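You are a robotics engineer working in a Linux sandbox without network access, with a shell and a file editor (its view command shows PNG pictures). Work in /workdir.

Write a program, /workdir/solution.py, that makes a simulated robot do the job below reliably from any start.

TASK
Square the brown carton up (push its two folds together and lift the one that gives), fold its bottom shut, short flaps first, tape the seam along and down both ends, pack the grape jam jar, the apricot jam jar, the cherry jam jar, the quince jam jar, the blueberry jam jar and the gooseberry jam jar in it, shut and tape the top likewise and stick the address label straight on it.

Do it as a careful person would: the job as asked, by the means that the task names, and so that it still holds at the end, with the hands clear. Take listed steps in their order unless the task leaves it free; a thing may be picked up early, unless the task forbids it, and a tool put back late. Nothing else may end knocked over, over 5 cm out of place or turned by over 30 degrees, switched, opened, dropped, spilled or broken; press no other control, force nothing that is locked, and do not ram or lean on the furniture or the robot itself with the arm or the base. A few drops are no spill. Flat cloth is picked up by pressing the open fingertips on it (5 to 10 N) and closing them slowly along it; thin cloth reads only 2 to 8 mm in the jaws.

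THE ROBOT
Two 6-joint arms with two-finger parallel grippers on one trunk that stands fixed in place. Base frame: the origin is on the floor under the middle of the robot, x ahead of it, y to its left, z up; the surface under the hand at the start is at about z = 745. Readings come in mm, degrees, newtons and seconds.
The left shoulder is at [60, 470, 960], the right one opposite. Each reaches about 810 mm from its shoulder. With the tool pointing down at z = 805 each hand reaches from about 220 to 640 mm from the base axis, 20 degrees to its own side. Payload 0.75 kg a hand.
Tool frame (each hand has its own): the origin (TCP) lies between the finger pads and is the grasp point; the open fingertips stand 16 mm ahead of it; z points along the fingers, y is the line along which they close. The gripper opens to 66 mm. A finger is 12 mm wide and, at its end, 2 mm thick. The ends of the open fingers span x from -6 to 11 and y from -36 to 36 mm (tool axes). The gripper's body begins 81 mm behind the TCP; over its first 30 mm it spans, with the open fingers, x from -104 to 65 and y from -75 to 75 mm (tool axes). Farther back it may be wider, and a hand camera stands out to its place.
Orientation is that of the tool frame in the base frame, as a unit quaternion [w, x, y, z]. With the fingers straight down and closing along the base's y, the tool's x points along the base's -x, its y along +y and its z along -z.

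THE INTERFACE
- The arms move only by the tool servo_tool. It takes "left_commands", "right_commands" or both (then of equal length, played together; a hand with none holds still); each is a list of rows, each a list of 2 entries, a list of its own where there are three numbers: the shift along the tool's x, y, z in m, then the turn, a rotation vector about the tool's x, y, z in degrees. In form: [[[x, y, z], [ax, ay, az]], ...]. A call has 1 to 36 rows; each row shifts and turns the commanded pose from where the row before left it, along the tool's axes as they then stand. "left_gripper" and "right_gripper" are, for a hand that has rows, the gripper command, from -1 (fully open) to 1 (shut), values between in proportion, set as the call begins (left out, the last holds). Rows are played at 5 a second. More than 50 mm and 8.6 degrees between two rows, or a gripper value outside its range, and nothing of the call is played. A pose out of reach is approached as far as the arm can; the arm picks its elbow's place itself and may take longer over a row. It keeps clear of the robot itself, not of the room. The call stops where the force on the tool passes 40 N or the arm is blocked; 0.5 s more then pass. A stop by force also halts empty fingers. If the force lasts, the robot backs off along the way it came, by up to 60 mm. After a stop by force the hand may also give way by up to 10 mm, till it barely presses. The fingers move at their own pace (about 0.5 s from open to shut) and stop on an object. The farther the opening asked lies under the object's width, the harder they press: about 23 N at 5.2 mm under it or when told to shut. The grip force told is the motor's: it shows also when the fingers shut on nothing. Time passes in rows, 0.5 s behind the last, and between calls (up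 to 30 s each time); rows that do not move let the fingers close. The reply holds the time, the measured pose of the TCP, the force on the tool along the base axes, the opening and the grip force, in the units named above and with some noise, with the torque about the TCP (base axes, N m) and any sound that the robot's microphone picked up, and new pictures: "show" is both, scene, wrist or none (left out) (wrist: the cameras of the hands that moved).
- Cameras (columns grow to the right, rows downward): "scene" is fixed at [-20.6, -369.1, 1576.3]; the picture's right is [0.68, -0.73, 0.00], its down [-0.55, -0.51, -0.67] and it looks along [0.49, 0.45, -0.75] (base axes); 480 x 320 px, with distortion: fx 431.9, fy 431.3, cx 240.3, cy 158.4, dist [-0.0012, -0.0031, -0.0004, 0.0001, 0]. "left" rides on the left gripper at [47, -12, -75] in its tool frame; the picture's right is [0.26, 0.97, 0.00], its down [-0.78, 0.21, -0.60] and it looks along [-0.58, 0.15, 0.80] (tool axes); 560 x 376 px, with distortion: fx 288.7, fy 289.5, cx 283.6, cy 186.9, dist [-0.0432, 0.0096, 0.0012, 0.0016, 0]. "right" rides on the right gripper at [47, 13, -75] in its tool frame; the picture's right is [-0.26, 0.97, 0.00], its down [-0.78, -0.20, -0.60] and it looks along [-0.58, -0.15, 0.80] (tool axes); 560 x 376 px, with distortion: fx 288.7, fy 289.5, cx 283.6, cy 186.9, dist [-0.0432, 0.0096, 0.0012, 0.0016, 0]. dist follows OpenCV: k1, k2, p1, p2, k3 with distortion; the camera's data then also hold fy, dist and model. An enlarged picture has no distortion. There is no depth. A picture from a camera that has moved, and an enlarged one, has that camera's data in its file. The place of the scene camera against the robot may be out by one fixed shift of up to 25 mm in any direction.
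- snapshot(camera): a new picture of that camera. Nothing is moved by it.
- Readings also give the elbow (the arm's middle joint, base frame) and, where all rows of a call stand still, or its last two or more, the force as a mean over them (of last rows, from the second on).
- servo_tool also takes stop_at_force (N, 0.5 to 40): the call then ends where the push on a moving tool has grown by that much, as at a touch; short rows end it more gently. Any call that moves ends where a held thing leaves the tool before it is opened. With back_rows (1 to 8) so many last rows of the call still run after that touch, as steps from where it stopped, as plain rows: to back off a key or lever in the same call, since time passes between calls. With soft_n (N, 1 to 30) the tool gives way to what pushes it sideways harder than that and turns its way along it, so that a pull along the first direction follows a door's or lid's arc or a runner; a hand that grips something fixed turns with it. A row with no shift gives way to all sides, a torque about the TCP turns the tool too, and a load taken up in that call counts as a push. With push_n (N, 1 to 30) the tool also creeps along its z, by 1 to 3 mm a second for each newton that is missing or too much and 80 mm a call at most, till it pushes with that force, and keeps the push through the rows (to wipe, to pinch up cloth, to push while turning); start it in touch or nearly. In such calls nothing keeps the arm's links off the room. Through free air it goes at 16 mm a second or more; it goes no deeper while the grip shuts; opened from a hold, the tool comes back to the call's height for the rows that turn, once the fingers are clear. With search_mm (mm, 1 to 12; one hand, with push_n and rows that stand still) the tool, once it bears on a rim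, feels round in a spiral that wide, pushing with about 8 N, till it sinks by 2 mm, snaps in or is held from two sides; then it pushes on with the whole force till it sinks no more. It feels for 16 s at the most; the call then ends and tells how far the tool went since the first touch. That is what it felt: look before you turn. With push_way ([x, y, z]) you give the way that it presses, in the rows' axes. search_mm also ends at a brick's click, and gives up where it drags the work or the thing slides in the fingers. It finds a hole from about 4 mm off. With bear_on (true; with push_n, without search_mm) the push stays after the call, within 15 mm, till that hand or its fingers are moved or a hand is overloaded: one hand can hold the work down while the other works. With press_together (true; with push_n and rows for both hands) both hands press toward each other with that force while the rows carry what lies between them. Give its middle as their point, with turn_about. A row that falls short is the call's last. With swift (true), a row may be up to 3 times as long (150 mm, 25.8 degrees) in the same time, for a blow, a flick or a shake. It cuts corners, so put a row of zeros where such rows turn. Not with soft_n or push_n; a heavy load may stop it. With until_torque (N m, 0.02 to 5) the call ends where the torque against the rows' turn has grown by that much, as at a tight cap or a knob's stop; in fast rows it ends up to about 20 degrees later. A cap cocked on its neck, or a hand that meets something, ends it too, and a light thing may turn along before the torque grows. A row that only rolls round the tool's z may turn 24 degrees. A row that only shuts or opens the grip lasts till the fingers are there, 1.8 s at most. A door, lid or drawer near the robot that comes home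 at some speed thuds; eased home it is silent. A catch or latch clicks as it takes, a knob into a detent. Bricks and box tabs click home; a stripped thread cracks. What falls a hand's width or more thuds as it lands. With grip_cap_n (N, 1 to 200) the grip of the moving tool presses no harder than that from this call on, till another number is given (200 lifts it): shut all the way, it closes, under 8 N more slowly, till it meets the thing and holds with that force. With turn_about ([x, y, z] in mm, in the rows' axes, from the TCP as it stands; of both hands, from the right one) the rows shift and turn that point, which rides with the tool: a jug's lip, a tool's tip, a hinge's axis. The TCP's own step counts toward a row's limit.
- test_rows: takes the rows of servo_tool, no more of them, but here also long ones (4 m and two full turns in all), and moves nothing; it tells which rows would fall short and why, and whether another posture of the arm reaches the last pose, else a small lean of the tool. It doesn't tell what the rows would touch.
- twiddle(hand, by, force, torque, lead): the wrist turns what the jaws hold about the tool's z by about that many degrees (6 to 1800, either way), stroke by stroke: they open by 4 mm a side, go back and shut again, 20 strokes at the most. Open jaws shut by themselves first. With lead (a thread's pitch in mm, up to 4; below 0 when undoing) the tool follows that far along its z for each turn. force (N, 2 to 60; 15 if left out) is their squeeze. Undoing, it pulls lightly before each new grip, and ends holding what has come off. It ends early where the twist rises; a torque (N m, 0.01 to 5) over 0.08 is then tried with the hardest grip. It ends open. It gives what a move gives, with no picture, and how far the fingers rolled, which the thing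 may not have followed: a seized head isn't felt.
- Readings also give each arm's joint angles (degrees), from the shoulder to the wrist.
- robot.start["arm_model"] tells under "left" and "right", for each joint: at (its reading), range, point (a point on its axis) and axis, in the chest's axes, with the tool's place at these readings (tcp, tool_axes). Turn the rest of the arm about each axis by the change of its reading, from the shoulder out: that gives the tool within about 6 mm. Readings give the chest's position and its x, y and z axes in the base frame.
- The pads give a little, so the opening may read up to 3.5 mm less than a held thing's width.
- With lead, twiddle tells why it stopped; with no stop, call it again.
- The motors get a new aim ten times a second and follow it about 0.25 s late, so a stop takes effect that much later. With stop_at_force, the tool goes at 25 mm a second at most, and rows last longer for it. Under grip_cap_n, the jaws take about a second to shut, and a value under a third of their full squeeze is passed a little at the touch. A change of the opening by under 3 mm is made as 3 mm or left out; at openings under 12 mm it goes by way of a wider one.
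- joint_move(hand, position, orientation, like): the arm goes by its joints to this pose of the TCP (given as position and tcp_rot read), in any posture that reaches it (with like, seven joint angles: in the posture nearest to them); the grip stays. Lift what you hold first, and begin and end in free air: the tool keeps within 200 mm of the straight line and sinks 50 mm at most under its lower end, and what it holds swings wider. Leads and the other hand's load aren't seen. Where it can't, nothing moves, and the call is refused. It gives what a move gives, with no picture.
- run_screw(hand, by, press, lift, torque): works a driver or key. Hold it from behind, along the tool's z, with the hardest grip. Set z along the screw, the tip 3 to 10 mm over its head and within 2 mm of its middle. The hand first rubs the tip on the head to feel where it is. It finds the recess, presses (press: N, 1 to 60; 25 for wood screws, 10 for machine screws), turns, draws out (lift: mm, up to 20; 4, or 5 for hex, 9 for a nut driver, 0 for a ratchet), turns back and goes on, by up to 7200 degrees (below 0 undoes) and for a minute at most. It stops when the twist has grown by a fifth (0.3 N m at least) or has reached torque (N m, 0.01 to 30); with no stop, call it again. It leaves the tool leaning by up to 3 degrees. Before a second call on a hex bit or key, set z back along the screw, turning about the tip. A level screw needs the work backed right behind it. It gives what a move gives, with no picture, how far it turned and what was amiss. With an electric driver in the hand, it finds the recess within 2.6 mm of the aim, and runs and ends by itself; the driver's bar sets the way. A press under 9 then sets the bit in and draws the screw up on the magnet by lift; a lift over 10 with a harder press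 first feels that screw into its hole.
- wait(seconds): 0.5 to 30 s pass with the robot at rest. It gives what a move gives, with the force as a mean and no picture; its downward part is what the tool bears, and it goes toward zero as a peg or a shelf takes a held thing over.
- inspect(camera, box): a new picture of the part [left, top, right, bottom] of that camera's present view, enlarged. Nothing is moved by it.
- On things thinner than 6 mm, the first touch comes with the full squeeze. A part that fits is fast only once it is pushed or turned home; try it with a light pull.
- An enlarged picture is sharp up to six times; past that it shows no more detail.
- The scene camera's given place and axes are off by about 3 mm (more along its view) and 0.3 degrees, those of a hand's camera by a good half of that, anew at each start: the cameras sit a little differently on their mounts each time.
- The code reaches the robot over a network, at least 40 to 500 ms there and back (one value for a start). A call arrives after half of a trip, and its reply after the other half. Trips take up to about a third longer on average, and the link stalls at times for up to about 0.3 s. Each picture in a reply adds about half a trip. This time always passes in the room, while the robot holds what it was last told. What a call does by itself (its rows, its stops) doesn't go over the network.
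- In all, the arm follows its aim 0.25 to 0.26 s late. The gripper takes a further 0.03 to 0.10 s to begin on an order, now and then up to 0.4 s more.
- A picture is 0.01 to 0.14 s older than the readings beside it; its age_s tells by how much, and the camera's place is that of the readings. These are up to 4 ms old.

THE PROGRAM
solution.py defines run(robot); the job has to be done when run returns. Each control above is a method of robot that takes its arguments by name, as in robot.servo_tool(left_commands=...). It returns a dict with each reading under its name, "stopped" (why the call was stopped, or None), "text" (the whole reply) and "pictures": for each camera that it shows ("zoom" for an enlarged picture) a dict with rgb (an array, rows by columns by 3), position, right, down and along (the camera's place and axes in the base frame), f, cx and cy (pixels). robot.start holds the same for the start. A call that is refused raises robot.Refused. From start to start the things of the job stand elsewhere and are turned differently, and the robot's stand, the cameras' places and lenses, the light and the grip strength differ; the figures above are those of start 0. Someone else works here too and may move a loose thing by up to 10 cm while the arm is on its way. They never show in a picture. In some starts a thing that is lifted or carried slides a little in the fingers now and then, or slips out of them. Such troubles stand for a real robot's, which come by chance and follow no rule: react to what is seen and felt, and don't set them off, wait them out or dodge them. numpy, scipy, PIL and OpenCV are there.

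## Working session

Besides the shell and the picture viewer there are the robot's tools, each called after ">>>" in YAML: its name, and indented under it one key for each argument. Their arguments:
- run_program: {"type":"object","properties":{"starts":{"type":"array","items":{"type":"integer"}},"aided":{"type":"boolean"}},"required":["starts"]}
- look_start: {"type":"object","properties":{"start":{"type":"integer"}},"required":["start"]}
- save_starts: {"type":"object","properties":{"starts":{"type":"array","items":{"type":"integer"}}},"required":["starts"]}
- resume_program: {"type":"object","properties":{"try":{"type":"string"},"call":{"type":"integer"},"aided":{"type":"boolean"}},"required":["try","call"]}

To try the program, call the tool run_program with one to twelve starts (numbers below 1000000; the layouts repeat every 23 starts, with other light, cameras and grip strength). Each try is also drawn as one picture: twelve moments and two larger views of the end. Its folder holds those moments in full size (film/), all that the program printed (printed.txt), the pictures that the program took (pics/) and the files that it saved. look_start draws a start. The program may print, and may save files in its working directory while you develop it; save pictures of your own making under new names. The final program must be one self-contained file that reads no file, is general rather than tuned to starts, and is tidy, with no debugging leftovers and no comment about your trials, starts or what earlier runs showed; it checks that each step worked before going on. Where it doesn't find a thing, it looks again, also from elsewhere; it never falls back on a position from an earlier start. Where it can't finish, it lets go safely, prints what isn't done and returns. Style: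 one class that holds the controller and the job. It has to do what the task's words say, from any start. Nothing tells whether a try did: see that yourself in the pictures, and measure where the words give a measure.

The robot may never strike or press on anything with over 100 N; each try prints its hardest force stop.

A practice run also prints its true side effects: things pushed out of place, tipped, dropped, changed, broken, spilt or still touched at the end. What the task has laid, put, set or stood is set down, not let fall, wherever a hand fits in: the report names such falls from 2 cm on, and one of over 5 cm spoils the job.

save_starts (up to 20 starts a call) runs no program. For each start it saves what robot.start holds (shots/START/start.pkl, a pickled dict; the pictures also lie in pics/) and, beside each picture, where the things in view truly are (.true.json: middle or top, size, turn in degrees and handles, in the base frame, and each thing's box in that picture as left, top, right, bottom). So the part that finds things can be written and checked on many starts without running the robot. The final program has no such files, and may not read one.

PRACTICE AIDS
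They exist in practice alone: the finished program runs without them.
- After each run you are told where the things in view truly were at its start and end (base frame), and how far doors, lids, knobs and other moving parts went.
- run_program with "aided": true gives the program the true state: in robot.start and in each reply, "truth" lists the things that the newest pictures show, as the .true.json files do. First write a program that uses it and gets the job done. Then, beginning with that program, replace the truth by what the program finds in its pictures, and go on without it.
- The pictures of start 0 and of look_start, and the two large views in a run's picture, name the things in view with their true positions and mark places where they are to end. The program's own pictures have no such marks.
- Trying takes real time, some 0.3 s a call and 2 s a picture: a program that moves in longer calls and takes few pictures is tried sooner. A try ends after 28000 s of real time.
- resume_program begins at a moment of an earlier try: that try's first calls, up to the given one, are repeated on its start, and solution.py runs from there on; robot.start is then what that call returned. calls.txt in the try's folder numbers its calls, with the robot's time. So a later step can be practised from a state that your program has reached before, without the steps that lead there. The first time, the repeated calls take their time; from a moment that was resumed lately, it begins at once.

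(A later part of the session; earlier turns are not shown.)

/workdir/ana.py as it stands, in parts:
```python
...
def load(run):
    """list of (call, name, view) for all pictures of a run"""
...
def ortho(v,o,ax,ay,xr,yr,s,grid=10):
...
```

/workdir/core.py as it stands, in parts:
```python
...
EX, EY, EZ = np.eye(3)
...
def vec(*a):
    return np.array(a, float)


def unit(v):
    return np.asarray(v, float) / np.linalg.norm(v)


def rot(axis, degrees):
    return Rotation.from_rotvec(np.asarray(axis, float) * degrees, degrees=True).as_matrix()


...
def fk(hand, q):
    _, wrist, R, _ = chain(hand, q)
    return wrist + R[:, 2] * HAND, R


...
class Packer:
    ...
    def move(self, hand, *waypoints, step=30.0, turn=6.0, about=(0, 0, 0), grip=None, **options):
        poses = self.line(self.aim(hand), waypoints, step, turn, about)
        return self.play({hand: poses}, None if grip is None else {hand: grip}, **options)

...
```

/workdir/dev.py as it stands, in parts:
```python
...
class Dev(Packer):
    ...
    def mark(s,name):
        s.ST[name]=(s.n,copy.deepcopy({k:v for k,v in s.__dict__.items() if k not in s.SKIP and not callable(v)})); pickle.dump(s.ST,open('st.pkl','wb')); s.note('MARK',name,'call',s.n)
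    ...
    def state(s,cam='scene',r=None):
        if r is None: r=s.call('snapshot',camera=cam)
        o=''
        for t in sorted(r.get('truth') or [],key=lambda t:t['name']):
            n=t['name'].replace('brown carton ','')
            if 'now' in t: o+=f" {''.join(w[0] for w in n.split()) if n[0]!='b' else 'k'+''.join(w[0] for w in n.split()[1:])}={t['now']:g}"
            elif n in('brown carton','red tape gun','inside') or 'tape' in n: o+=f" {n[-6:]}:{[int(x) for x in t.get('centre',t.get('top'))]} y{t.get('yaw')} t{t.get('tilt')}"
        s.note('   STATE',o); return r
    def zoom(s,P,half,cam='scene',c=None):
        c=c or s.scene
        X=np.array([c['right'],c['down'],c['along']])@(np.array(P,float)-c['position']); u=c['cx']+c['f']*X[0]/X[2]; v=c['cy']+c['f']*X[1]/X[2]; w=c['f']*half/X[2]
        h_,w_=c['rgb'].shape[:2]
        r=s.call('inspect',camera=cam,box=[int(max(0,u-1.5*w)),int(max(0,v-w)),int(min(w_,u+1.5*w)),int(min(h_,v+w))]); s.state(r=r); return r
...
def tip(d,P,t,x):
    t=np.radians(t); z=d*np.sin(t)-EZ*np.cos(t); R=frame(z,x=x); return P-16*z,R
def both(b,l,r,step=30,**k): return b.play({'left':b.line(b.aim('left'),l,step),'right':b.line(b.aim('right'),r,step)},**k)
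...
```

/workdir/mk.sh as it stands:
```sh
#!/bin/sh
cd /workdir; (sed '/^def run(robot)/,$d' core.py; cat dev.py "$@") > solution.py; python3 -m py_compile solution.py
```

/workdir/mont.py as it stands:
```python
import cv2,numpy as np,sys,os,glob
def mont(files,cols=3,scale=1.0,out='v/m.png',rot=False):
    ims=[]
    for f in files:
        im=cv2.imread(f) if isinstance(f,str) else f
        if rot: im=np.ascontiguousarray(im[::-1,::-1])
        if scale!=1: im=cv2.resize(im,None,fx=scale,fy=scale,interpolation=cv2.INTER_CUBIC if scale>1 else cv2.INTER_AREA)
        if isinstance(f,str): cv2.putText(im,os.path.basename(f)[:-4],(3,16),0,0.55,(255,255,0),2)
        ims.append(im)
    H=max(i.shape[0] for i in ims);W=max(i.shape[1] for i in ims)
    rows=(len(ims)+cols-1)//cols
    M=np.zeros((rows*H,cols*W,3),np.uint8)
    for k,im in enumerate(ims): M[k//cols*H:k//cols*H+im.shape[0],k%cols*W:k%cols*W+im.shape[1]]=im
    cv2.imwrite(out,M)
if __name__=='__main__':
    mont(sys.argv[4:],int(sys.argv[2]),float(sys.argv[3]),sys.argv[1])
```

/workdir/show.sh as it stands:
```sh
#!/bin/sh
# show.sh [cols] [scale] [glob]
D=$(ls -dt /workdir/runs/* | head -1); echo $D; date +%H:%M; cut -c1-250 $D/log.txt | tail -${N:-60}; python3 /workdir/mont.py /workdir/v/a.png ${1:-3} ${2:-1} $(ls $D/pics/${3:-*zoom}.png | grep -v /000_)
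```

>>> run_program:
  starts: [19]
  aided: true

```text
start 19: the program ran to its end; ended at 21 s after 11 calls; force stops 0; side effects: none; picture: runs/021_start19/film.png
truly, at the start (base frame, mm): grape jam jar middle [599.0, 369.0, 783.0], turned 124.0 degrees; brown carton inside top [440.0, -54.0, 818.0], turned 89.0 degrees; apricot jam jar middle [559.0, 449.0, 783.0], turned 102.0 degrees; cherry jam jar middle [520.0, 330.0, 783.0], turned 136.0 degrees; quince jam jar middle [480.0, 410.0, 783.0], turned 111.0 degrees; blueberry jam jar middle [441.0, 291.0, 783.0], turned 116.0 degrees; gooseberry jam jar middle [401.0, 371.0, 783.0], turned 128.0 degrees; address label middle [484.0, -235.0, 820.0], turned -90.0 degrees; brown carton back top flap middle [317.0, 88.0, 756.0], turned to 0.0 degrees (shut 90.0, open 0.0); brown carton front top flap middle [314.0, -51.0, 747.0], turned to 0.0 degrees (shut 90.0, open 0.0); brown carton back wall middle [401.0, 87.0, 756.0], turned to 178.0 degrees (shut 90.0, open 0.0); brown carton left top flap middle [317.0, -82.0, 753.0], turned to 0.0 degrees (shut 90.0, open 0.0); brown carton left wall middle [397.0, -83.0, 753.0], turned to 2.0 degrees (shut 90.0, open 0.0); brown carton right wall middle [401.0, 117.0, 749.0], turned to 2.0 degrees (shut 90.0, open 0.0); brown carton back bottom flap middle [484.0, 85.0, 756.0], turned to 0.0 degrees (shut 90.0, open 0.0); brown carton front bottom flap middle [481.0, -55.0, 747.0], turned to 0.0 degrees (shut 90.0, open 0.0)
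truly, at the end (base frame, mm): brown carton middle [398.0, -53.0, 747.0], turned 89.0 degrees; grape jam jar middle [599.0, 369.0, 783.0], turned 124.0 degrees; brown carton inside top [440.0, -54.0, 818.0], turned 89.0 degrees; apricot jam jar middle [559.0, 449.0, 783.0], turned 102.0 degrees; cherry jam jar middle [520.0, 330.0, 783.0], turned 136.0 degrees; quince jam jar middle [480.0, 410.0, 783.0], turned 111.0 degrees; blueberry jam jar middle [441.0, 291.0, 783.0], turned 116.0 degrees; gooseberry jam jar middle [401.0, 371.0, 783.0], turned 128.0 degrees; address label middle [484.0, -235.0, 820.0], turned -90.0 degrees; brown carton left wall middle [397.0, -83.0, 753.0], turned to 2.0 degrees (shut 90.0, open 0.0); brown carton left top flap middle [317.0, -82.0, 753.0], turned to 0.0 degrees (shut 90.0, open 0.0); label feeder middle [510.0, -235.0, 782.0], turned -90.0 degrees; brown carton left bottom flap middle [477.0, -85.0, 753.0], turned to 0.0 degrees (shut 90.0, open 0.0); brown carton front top flap middle [314.0, -51.0, 747.0], turned to 0.0 degrees (shut 90.0, open 0.0); brown carton front bottom flap middle [481.0, -55.0, 747.0], turned to 0.0 degrees (shut 90.0, open 0.0); brown carton back wall middle [401.0, 87.0, 756.0], turned to 178.0 degrees (shut 90.0, open 0.0)
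truly, parts that move: brown carton back top flap turns from 90 (shut) to 0 (open) degrees: 0 at the start, 0 to 0 on the way, 0 at the end; brown carton front top flap turns from 90 (shut) to 0 (open) degrees: 0 at the start, 0 to 0 on the way, 0 at the end; brown carton back wall turns from 90 (shut) to 0 (open) degrees: 178 at the start, 178 to 178 on the way, 178 at the end; brown carton left top flap turns from 90 (shut) to 0 (open) degrees: 0 at the start, 0 to 0 on the way, 0 at the end; brown carton left wall turns from 90 (shut) to 0 (open) degrees: 2 at the start, 2 to 2 on the way, 2 at the end; brown carton right wall turns from 90 (shut) to 0 (open) degrees: 2 at the start, 2 to 2 on the way, 2 at the end; brown carton back bottom flap turns from 90 (shut) to 0 (open) degrees: 0 at the start, 0 to 0 on the way, 0 at the end; brown carton front bottom flap turns from 90 (shut) to 0 (open) degrees: 0 at the start, 0 to 0 on the way, 0 at the end
```

```bash
cd /workdir && python3 - <<'EOF'
from ana import *
V=load('021'); out=[]
L=pickle.load(open(glob.glob('runs/021*')[0]+'/log.pkl','rb'))
for k,(n,name,v,r) in enumerate(V):
    e=L[n-2]; p,R=fk('right',np.delete(e[3]['right_joint angles'],2)+e[5]['right'])
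    v['rgb']=((v['rgb']/255.)**0.5*255).astype(np.uint8)
    out.append(ortho(v,p,R[:,0] if k==0 else R[:,1],-R[:,2],(-115,95) if k==0 else (-90,90),(-25,195),3))
cv2.imwrite('v/a.png',np.hstack(out))
EOF
```

```text
(no output)
```

View /workdir/v/a.png

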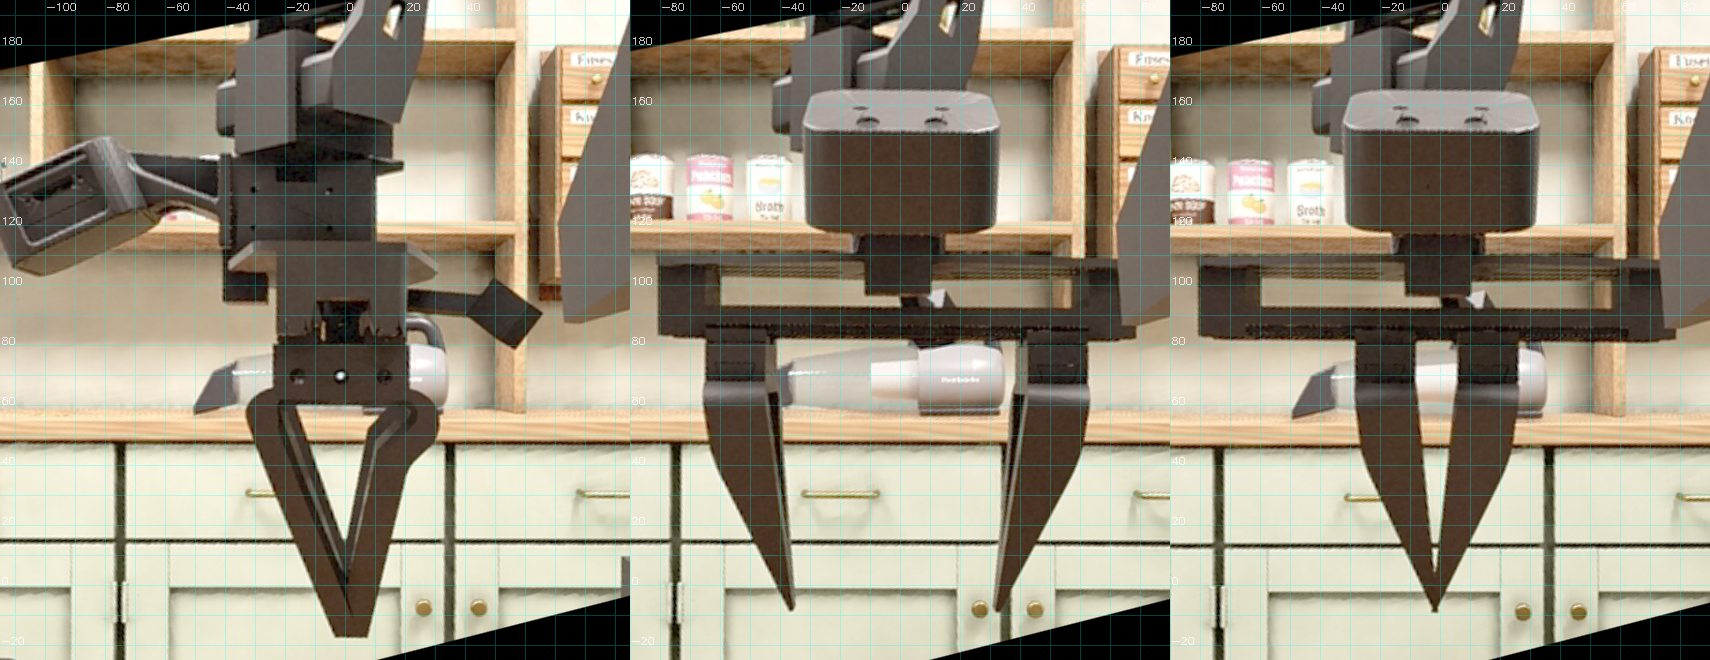

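```bash
cd /workdir
python3 - <<'EOF'
from ana import *
L=pickle.load(open(glob.glob('runs/015*')[0]+'/log.pkl','rb'))
for e in L:
    T={t['name'].replace('brown carton ',''):t for t in e[3].get('truth') or []}
    if 'brown carton' in T:
        c=vec(*T['brown carton']['centre']); print(e[0],T['brown carton'],T['inside'])
        ay=vec(*T['left wall']['axis']); ax=unit(vec(*T['front bottom flap']['axis'])) if 'front bottom flap' in T else None
        print(ay,ax)
        R=rot(EZ,T['brown carton']['yaw'])
        for n,t in T.items():
            if 'pivot' in t: print('  ',n,t['now'],(vec(*t['pivot'])-c)@R,(vec(*t['centre'])-c)@R,vec(*t['axis'])@R)
        if e[0]>=20: break
EOF
```

```text
19 {'name': 'brown carton', 'centre': [354.0, -69.0, 748.0], 'size': [200.0, 96.0, 4.0], 'yaw': 87.0, 'tilt': 1, 'foot_top_z': [745.0, 752.0]} {'name': 'brown carton inside', 'top': [396.0, -71.0, 820.0], 'size': [188.0, 128.0], 'yaw': 87.0}
[ 1.  -0.1  0. ] None
   left wall 82.3 [-79.1  -0.1 142. ] [-92.1   0.2  73. ] [-0. -1.  0.]
   right wall 82.3 [99.2 -0.8  1. ] [112.2  -1.1  70. ] [-0. -1.  0.]
   left bottom flap 3.0 [-91.8 -43.9  73. ] [-89.9 -79.8  73. ] [ 0.2 -0.   1. ]
   left top flap 0.4 [-91.4  44.3  73. ] [-91.3  80.3  73. ] [-0.2  0.  -1. ]
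   back wall 97.7 [120.2  -0.7 139. ] [ 20.1  -1.  143. ] [-0. -1.  0.]
   right bottom flap -0.0 [111.5 -45.2  69. ] [111.4 -81.3  69. ] [-0.2  0.  -1. ]
   right top flap -0.0 [111.9  42.9  70. ] [112.  79.  70.] [ 0.2 -0.   1. ]
20 {'name': 'brown carton', 'centre': [353.0, -69.0, 751.0], 'size': [200.0, 96.0, 4.0], 'yaw': 87.0, 'tilt': 1, 'foot_top_z': [747.0, 754.0]} {'name': 'brown carton inside', 'top': [395.0, -73.0, 822.0], 'size': [188.0, 128.0], 'yaw': 87.0}
[ 1.  -0.1  0. ] None
   left wall 68.6 [-52.   -0.7 131. ] [-78.1  -1.1  66. ] [ 0. -1.  0.]
   right wall 68.6 [100.1   0.2   3. ] [126.2  -0.4  68. ] [ 0. -1.  0.]
   left bottom flap 1.7 [-77.7 -45.1  66. ] [-76.9 -80.1  66. ] [ 0.4 -0.   0.9]
   left top flap 0.4 [-77.4  44.   66. ] [-77.2  79.1  66. ] [-0.4  0.  -0.9]
   back wall 111.4 [148.2  -0.2 134. ] [ 48.1  -0.5 135. ] [ 0. -1.  0.]
   right bottom flap -0.0 [125.5 -44.5  68. ] [126.3 -79.5  68. ] [-0.4  0.  -0.9]
   right top flap -0.0 [125.8  44.6  68. ] [126.   79.7  68. ] [ 0.4 -0.   0.9]
```

```bash
cd /workdir
cat > e8.py <<'EOF'
RESUME=('014_start19','a')
def job(b):
    t=b.T['left wall']; Rc=rot(EZ,b.T['inside']['yaw']); ex=Rc[:,0]; c=vec(*t['pivot'])-40*ex; c[2]=745
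    A=c-102*ex+1*EZ; B=c+242*ex+8*EZ; W=40
    def pl(P):
        p,R=tip(-ex,P,15,Rc[:,1]); return p-W/2*R[:,1]*np.sign(R[:,1]@ex),R
    pr=lambda P: tip(ex,P,38,Rc[:,1])
    both(b,[pl(B+12*ex+15*EZ)],[pr(A-12*ex+15*EZ)],grips={'left':W})
    both(b,[pl(B+12*ex),pl(B)],[pr(A-12*ex),pr(A)],4)
    b.state(r=both(b,[pl(B-18*ex+3*EZ)],[pr(A+16*ex)],2))
    def arc(th,over=0,dz=0): return c+(103+140*np.cos(np.radians(th))-over)*ex+(3+140*np.sin(np.radians(th))+dz)*EZ
    b.state(r=both(b,[pl(arc(10,22))],[pr(A+16*ex)],2))
    b.state(r=both(b,[pl(arc(20,20))],[pr(A+14*ex)],4))
    b.state(r=both(b,[pl(arc(30,8))],[pr(A+4*ex)],6))
    b.state(r=both(b,[pl(arc(th,2,-2)) for th in range(35,86,5)],[pr(A+2*ex)],8))
    b.state(r=b.move('left',pl(arc(88,0,-8)),step=3))
    b.move('right',pr(A-30*ex+30*EZ),pr(A-90*ex+150*EZ)); b.state()
    b.mark('b')
    for top in (120,130,140):
        b.state(r=b.move('left',*[pl(arc(th,0,-8)) for th in range(90,top+1,5)],step=15))
        b.state(r=b.move('left',*[pl(arc(th,0,-4)) for th in range(top,top-46,-5)],step=15))
        b.state(r=b.move('left',pl(arc(top-45,-25,25)))); b.zoom(c+[0,0,70],170)
        b.move('left',pl(arc(70,-20,25)),pl(arc(70,-20,0)),pl(arc(88,0,0)),pl(arc(88,0,-8)),step=10)
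EOF
./mk.sh e8.py
```

```text
(no output)
```

>>> resume_program:
  try: "014_start19"
  call: 7
  aided: true

```text
start 19: the program ran to its end; ended at 88 s after 25 calls; force stops 0; side effects: jam carton right bottom is still touched; picture: runs/022_start19/film.png
truly, at the start (base frame, mm): grape jam jar middle [599.0, 369.0, 783.0], turned 124.0 degrees; brown carton inside top [440.0, -54.0, 818.0], turned 89.0 degrees; apricot jam jar middle [559.0, 449.0, 783.0], turned 102.0 degrees; cherry jam jar middle [520.0, 330.0, 783.0], turned 136.0 degrees; quince jam jar middle [480.0, 410.0, 783.0], turned 111.0 degrees; blueberry jam jar middle [441.0, 291.0, 783.0], turned 116.0 degrees; gooseberry jam jar middle [401.0, 371.0, 783.0], turned 128.0 degrees; address label middle [484.0, -235.0, 820.0], turned -90.0 degrees; brown carton back top flap middle [317.0, 88.0, 756.0], turned to 0.0 degrees (shut 90.0, open 0.0); brown carton front top flap middle [314.0, -51.0, 747.0], turned to 0.0 degrees (shut 90.0, open 0.0); brown carton back wall middle [401.0, 87.0, 756.0], turned to 178.0 degrees (shut 90.0, open 0.0); brown carton left top flap middle [317.0, -82.0, 753.0], turned to 0.0 degrees (shut 90.0, open 0.0); brown carton left wall middle [397.0, -83.0, 753.0], turned to 2.0 degrees (shut 90.0, open 0.0); brown carton right wall middle [401.0, 117.0, 749.0], turned to 2.0 degrees (shut 90.0, open 0.0); brown carton back bottom flap middle [484.0, 85.0, 756.0], turned to 0.0 degrees (shut 90.0, open 0.0); brown carton front bottom flap middle [481.0, -55.0, 747.0], turned to 0.0 degrees (shut 90.0, open 0.0)
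truly, at the end (base frame, mm): brown carton middle [317.0, -78.0, 747.0], turned 102.0 degrees; grape jam jar middle [599.0, 369.0, 783.0], turned 124.0 degrees; apricot jam jar middle [559.0, 449.0, 783.0], turned 102.0 degrees; cherry jam jar middle [520.0, 330.0, 783.0], turned 136.0 degrees; quince jam jar middle [480.0, 410.0, 783.0], turned 111.0 degrees; blueberry jam jar middle [441.0, 291.0, 783.0], turned 116.0 degrees; gooseberry jam jar middle [401.0, 371.0, 783.0], turned 128.0 degrees; address label middle [484.0, -235.0, 820.0], turned -90.0 degrees; brown carton back bottom flap middle [400.0, -60.0, 893.0], turned to -5.2 degrees (shut 90.0, open 0.0); brown carton right bottom flap middle [374.0, 38.0, 818.0], turned to 0.9 degrees (shut 90.0, open 0.0); brown carton back wall middle [318.0, -77.0, 891.0], turned to 90.4 degrees (shut 90.0, open 0.0); brown carton right wall middle [296.0, 22.0, 819.0], turned to 89.6 degrees (shut 90.0, open 0.0); brown carton left wall middle [339.0, -177.0, 819.0], turned to 89.6 degrees (shut 90.0, open 0.0); brown carton left top flap middle [261.0, -194.0, 820.0], turned to 0.4 degrees (shut 90.0, open 0.0); brown carton right top flap middle [218.0, 4.0, 820.0], turned to 1.5 degrees (shut 90.0, open 0.0); brown carton back top flap middle [236.0, -95.0, 891.0], turned to 0.5 degrees (shut 90.0, open 0.0)
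truly, parts that move: brown carton back top flap turns from 90 (shut) to 0 (open) degrees: 0 at the start, 0 to 0.5 on the way, 0.5 at the end; brown carton front top flap turns from 90 (shut) to 0 (open) degrees: 0 at the start, 0 to 0 on the way, 0 at the end; brown carton back wall turns from 90 (shut) to 0 (open) degrees: 178 at the start, 45 to 178 on the way, 90.4 at the end; brown carton left top flap turns from 90 (shut) to 0 (open) degrees: 0 at the start, 0 to 0.4 on the way, 0.4 at the end; brown carton left wall turns from 90 (shut) to 0 (open) degrees: 2 at the start, 2 to 135 on the way, 89.6 at the end; brown carton right wall turns from 90 (shut) to 0 (open) degrees: 2 at the start, 2 to 135 on the way, 89.6 at the end; brown carton back bottom flap turns from 90 (shut) to 0 (open) degrees: 0 at the start, -17.7 to 0 on the way, -5.2 at the end; brown carton front bottom flap turns from 90 (shut) to 0 (open) degrees: 0 at the start, 0 to 1 on the way, 0.1 at the end
```

```bash
cd /workdir && ./show.sh 3 1 | sed -E 's/ k[bt]f=[^ ]*| kw=[^ ]*| [lrf][bt]f=[^ ]*| lw=[^ ]*| tNone//g'
```

```text
/workdir/runs/022_start19
01:25
8 play t19 |l [369 168 789] e[1 1 0] r[0 0 0] F[2 -1 -1] w40 |r [343 -195 773] e[0 -1 -1] r[0 0 0] F[1 1 -1] w0
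9 play t22 |l [367 156 774] e[0 1 0] r[0 0 0] F[1 2 1] w40 |r [343 -184 757] e[-1 -2 -1] r[0 0 0] F[-1 -2 -2] w0
10 play t26 |l [372 156 773] e[6 19 -4] r[1 1 1] F[-6 16 1] w42 |r [349 -182 756] e[4 -15 -3] r[-1 0 -1] F[-9 -16 6] w0
   STATE  carton:[356, -70, 747] y86.0 t0 inside:[398, -72, 818] y86.0
11 play t29 |l [375 155 785] e[10 23 -8] r[2 1 1] F[2 11 -2] w42 |r [350 -182 756] e[6 -15 -3] r[-1 0 -1] F[-5 -16 6] w0
   STATE  carton:[357, -70, 747] y86.0 t0 inside:[399, -73, 818] y86.0
12 play t32 |l [376 150 809] e[11 22 -7] r[2 1 2] F[-2 14 0] w42 |r [350 -182 756] e[6 -13 -2] r[-1 0 -1] F[-2 -10 3] w0
   STATE  carton:[357, -69, 747] y86.0 t0 inside:[399, -72, 819] y86.0
13 play t34 |l [373 145 836] e[8 15 -2] r[1 1 1] F[1 6 0] w41 |r [347 -183 757] e[4 -4 -2] r[0 0 0] F[0 -1 -4] w0
   STATE  carton:[357, -70, 753] y86.0 t3 inside:[398, -77, 825] y86.0
14 play t40 |l [363 30 909] e[5 3 3] r[0 0 1] F[0 0 2] w40 |r [346 -184 757] e[2 -4 -2] r[0 0 0] F[5 -1 -2] w0
   STATE  carton:[354, -69, 748] y87.0 t1 inside:[397, -71, 820] y87.0
15 play t42 |l [362 24 910] e[4 2 9] r[-1 0 0] F[-2 6 4] w40
   STATE  carton:[355, -69, 748] y87.0 t1 inside:[397, -70, 820] y87.0
16 play t45 |r [338 -274 910] e[0 -2 1] r[0 0 0] F[-1 -1 -2] w0
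   STATE  carton:[354, -69, 747] y87.0 t0 inside:[397, -71, 818] y87.0
MARK b call 17
18 play t49 |l [353 -50 886] e[1 3 4] r[0 0 0] F[-10 15 -2] w40
   STATE  carton:[340, -53, 751] y97.0 t4
19 play t52 |l [356 48 910] e[-4 -5 10] r[-1 0 -1] F[0 -2 6] w40
   STATE  carton:[339, -59, 749] y96.0 t2
20 play t54 |l [362 79 928] e[0 1 -1] r[0 0 0] F[0 -1 -1] w40
   STATE  carton:[339, -59, 747] y96.0 t0
   STATE  carton:[339, -59, 747] y96.0 t0
22 play t59 |l [359 22 908] e[1 1 7] r[0 0 0] F[-4 5 3] w40
23 play t62 |l [356 -70 875] e[5 3 8] r[0 0 0] F[4 -4 3] w40
   STATE  carton:[309, -75, 752] y107.0 t3
24 play t66 |l [359 28 905] e[1 -1 1] r[0 0 0] F[4 -5 0] w40
   STATE  carton:[319, -72, 748] y100.0 t1
25 play t68 |l [361 55 932] e[1 1 -1] r[0 0 0] F[3 -2 -1] w40
   STATE  carton:[320, -36, 761] y100.0 t8
   STATE  carton:[320, -36, 761] y100.0 t8 rw=82.8
27 play t73 |l [360 23 902] e[2 2 2] r[0 0 0] F[-1 1 0] w40
28 play t77 |l [357 -85 869] e[7 5 18] r[0 0 0] F[-13 23 9] w41
   STATE  carton:[305, -90, 750] y104.0 t2 rw=135
29 play t80 |l [354 5 906] e[-2 0 1] r[0 0 -1] F[-6 7 -2] w40
   STATE  carton:[316, -78, 748] y103.0 t1 rw=95.4
30 play t82 |l [359 31 933] e[1 1 0] r[0 0 0] F[4 -6 0] w40
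   STATE  carton:[317, -78, 747] y102.0 t0 rw=88.3
   STATE  carton:[317, -78, 747] y102.0 t0 rw=88.3
32 play t88 |l [359 23 907] e[2 1 6] r[0 0 0] F[-6 10 0] w40
```

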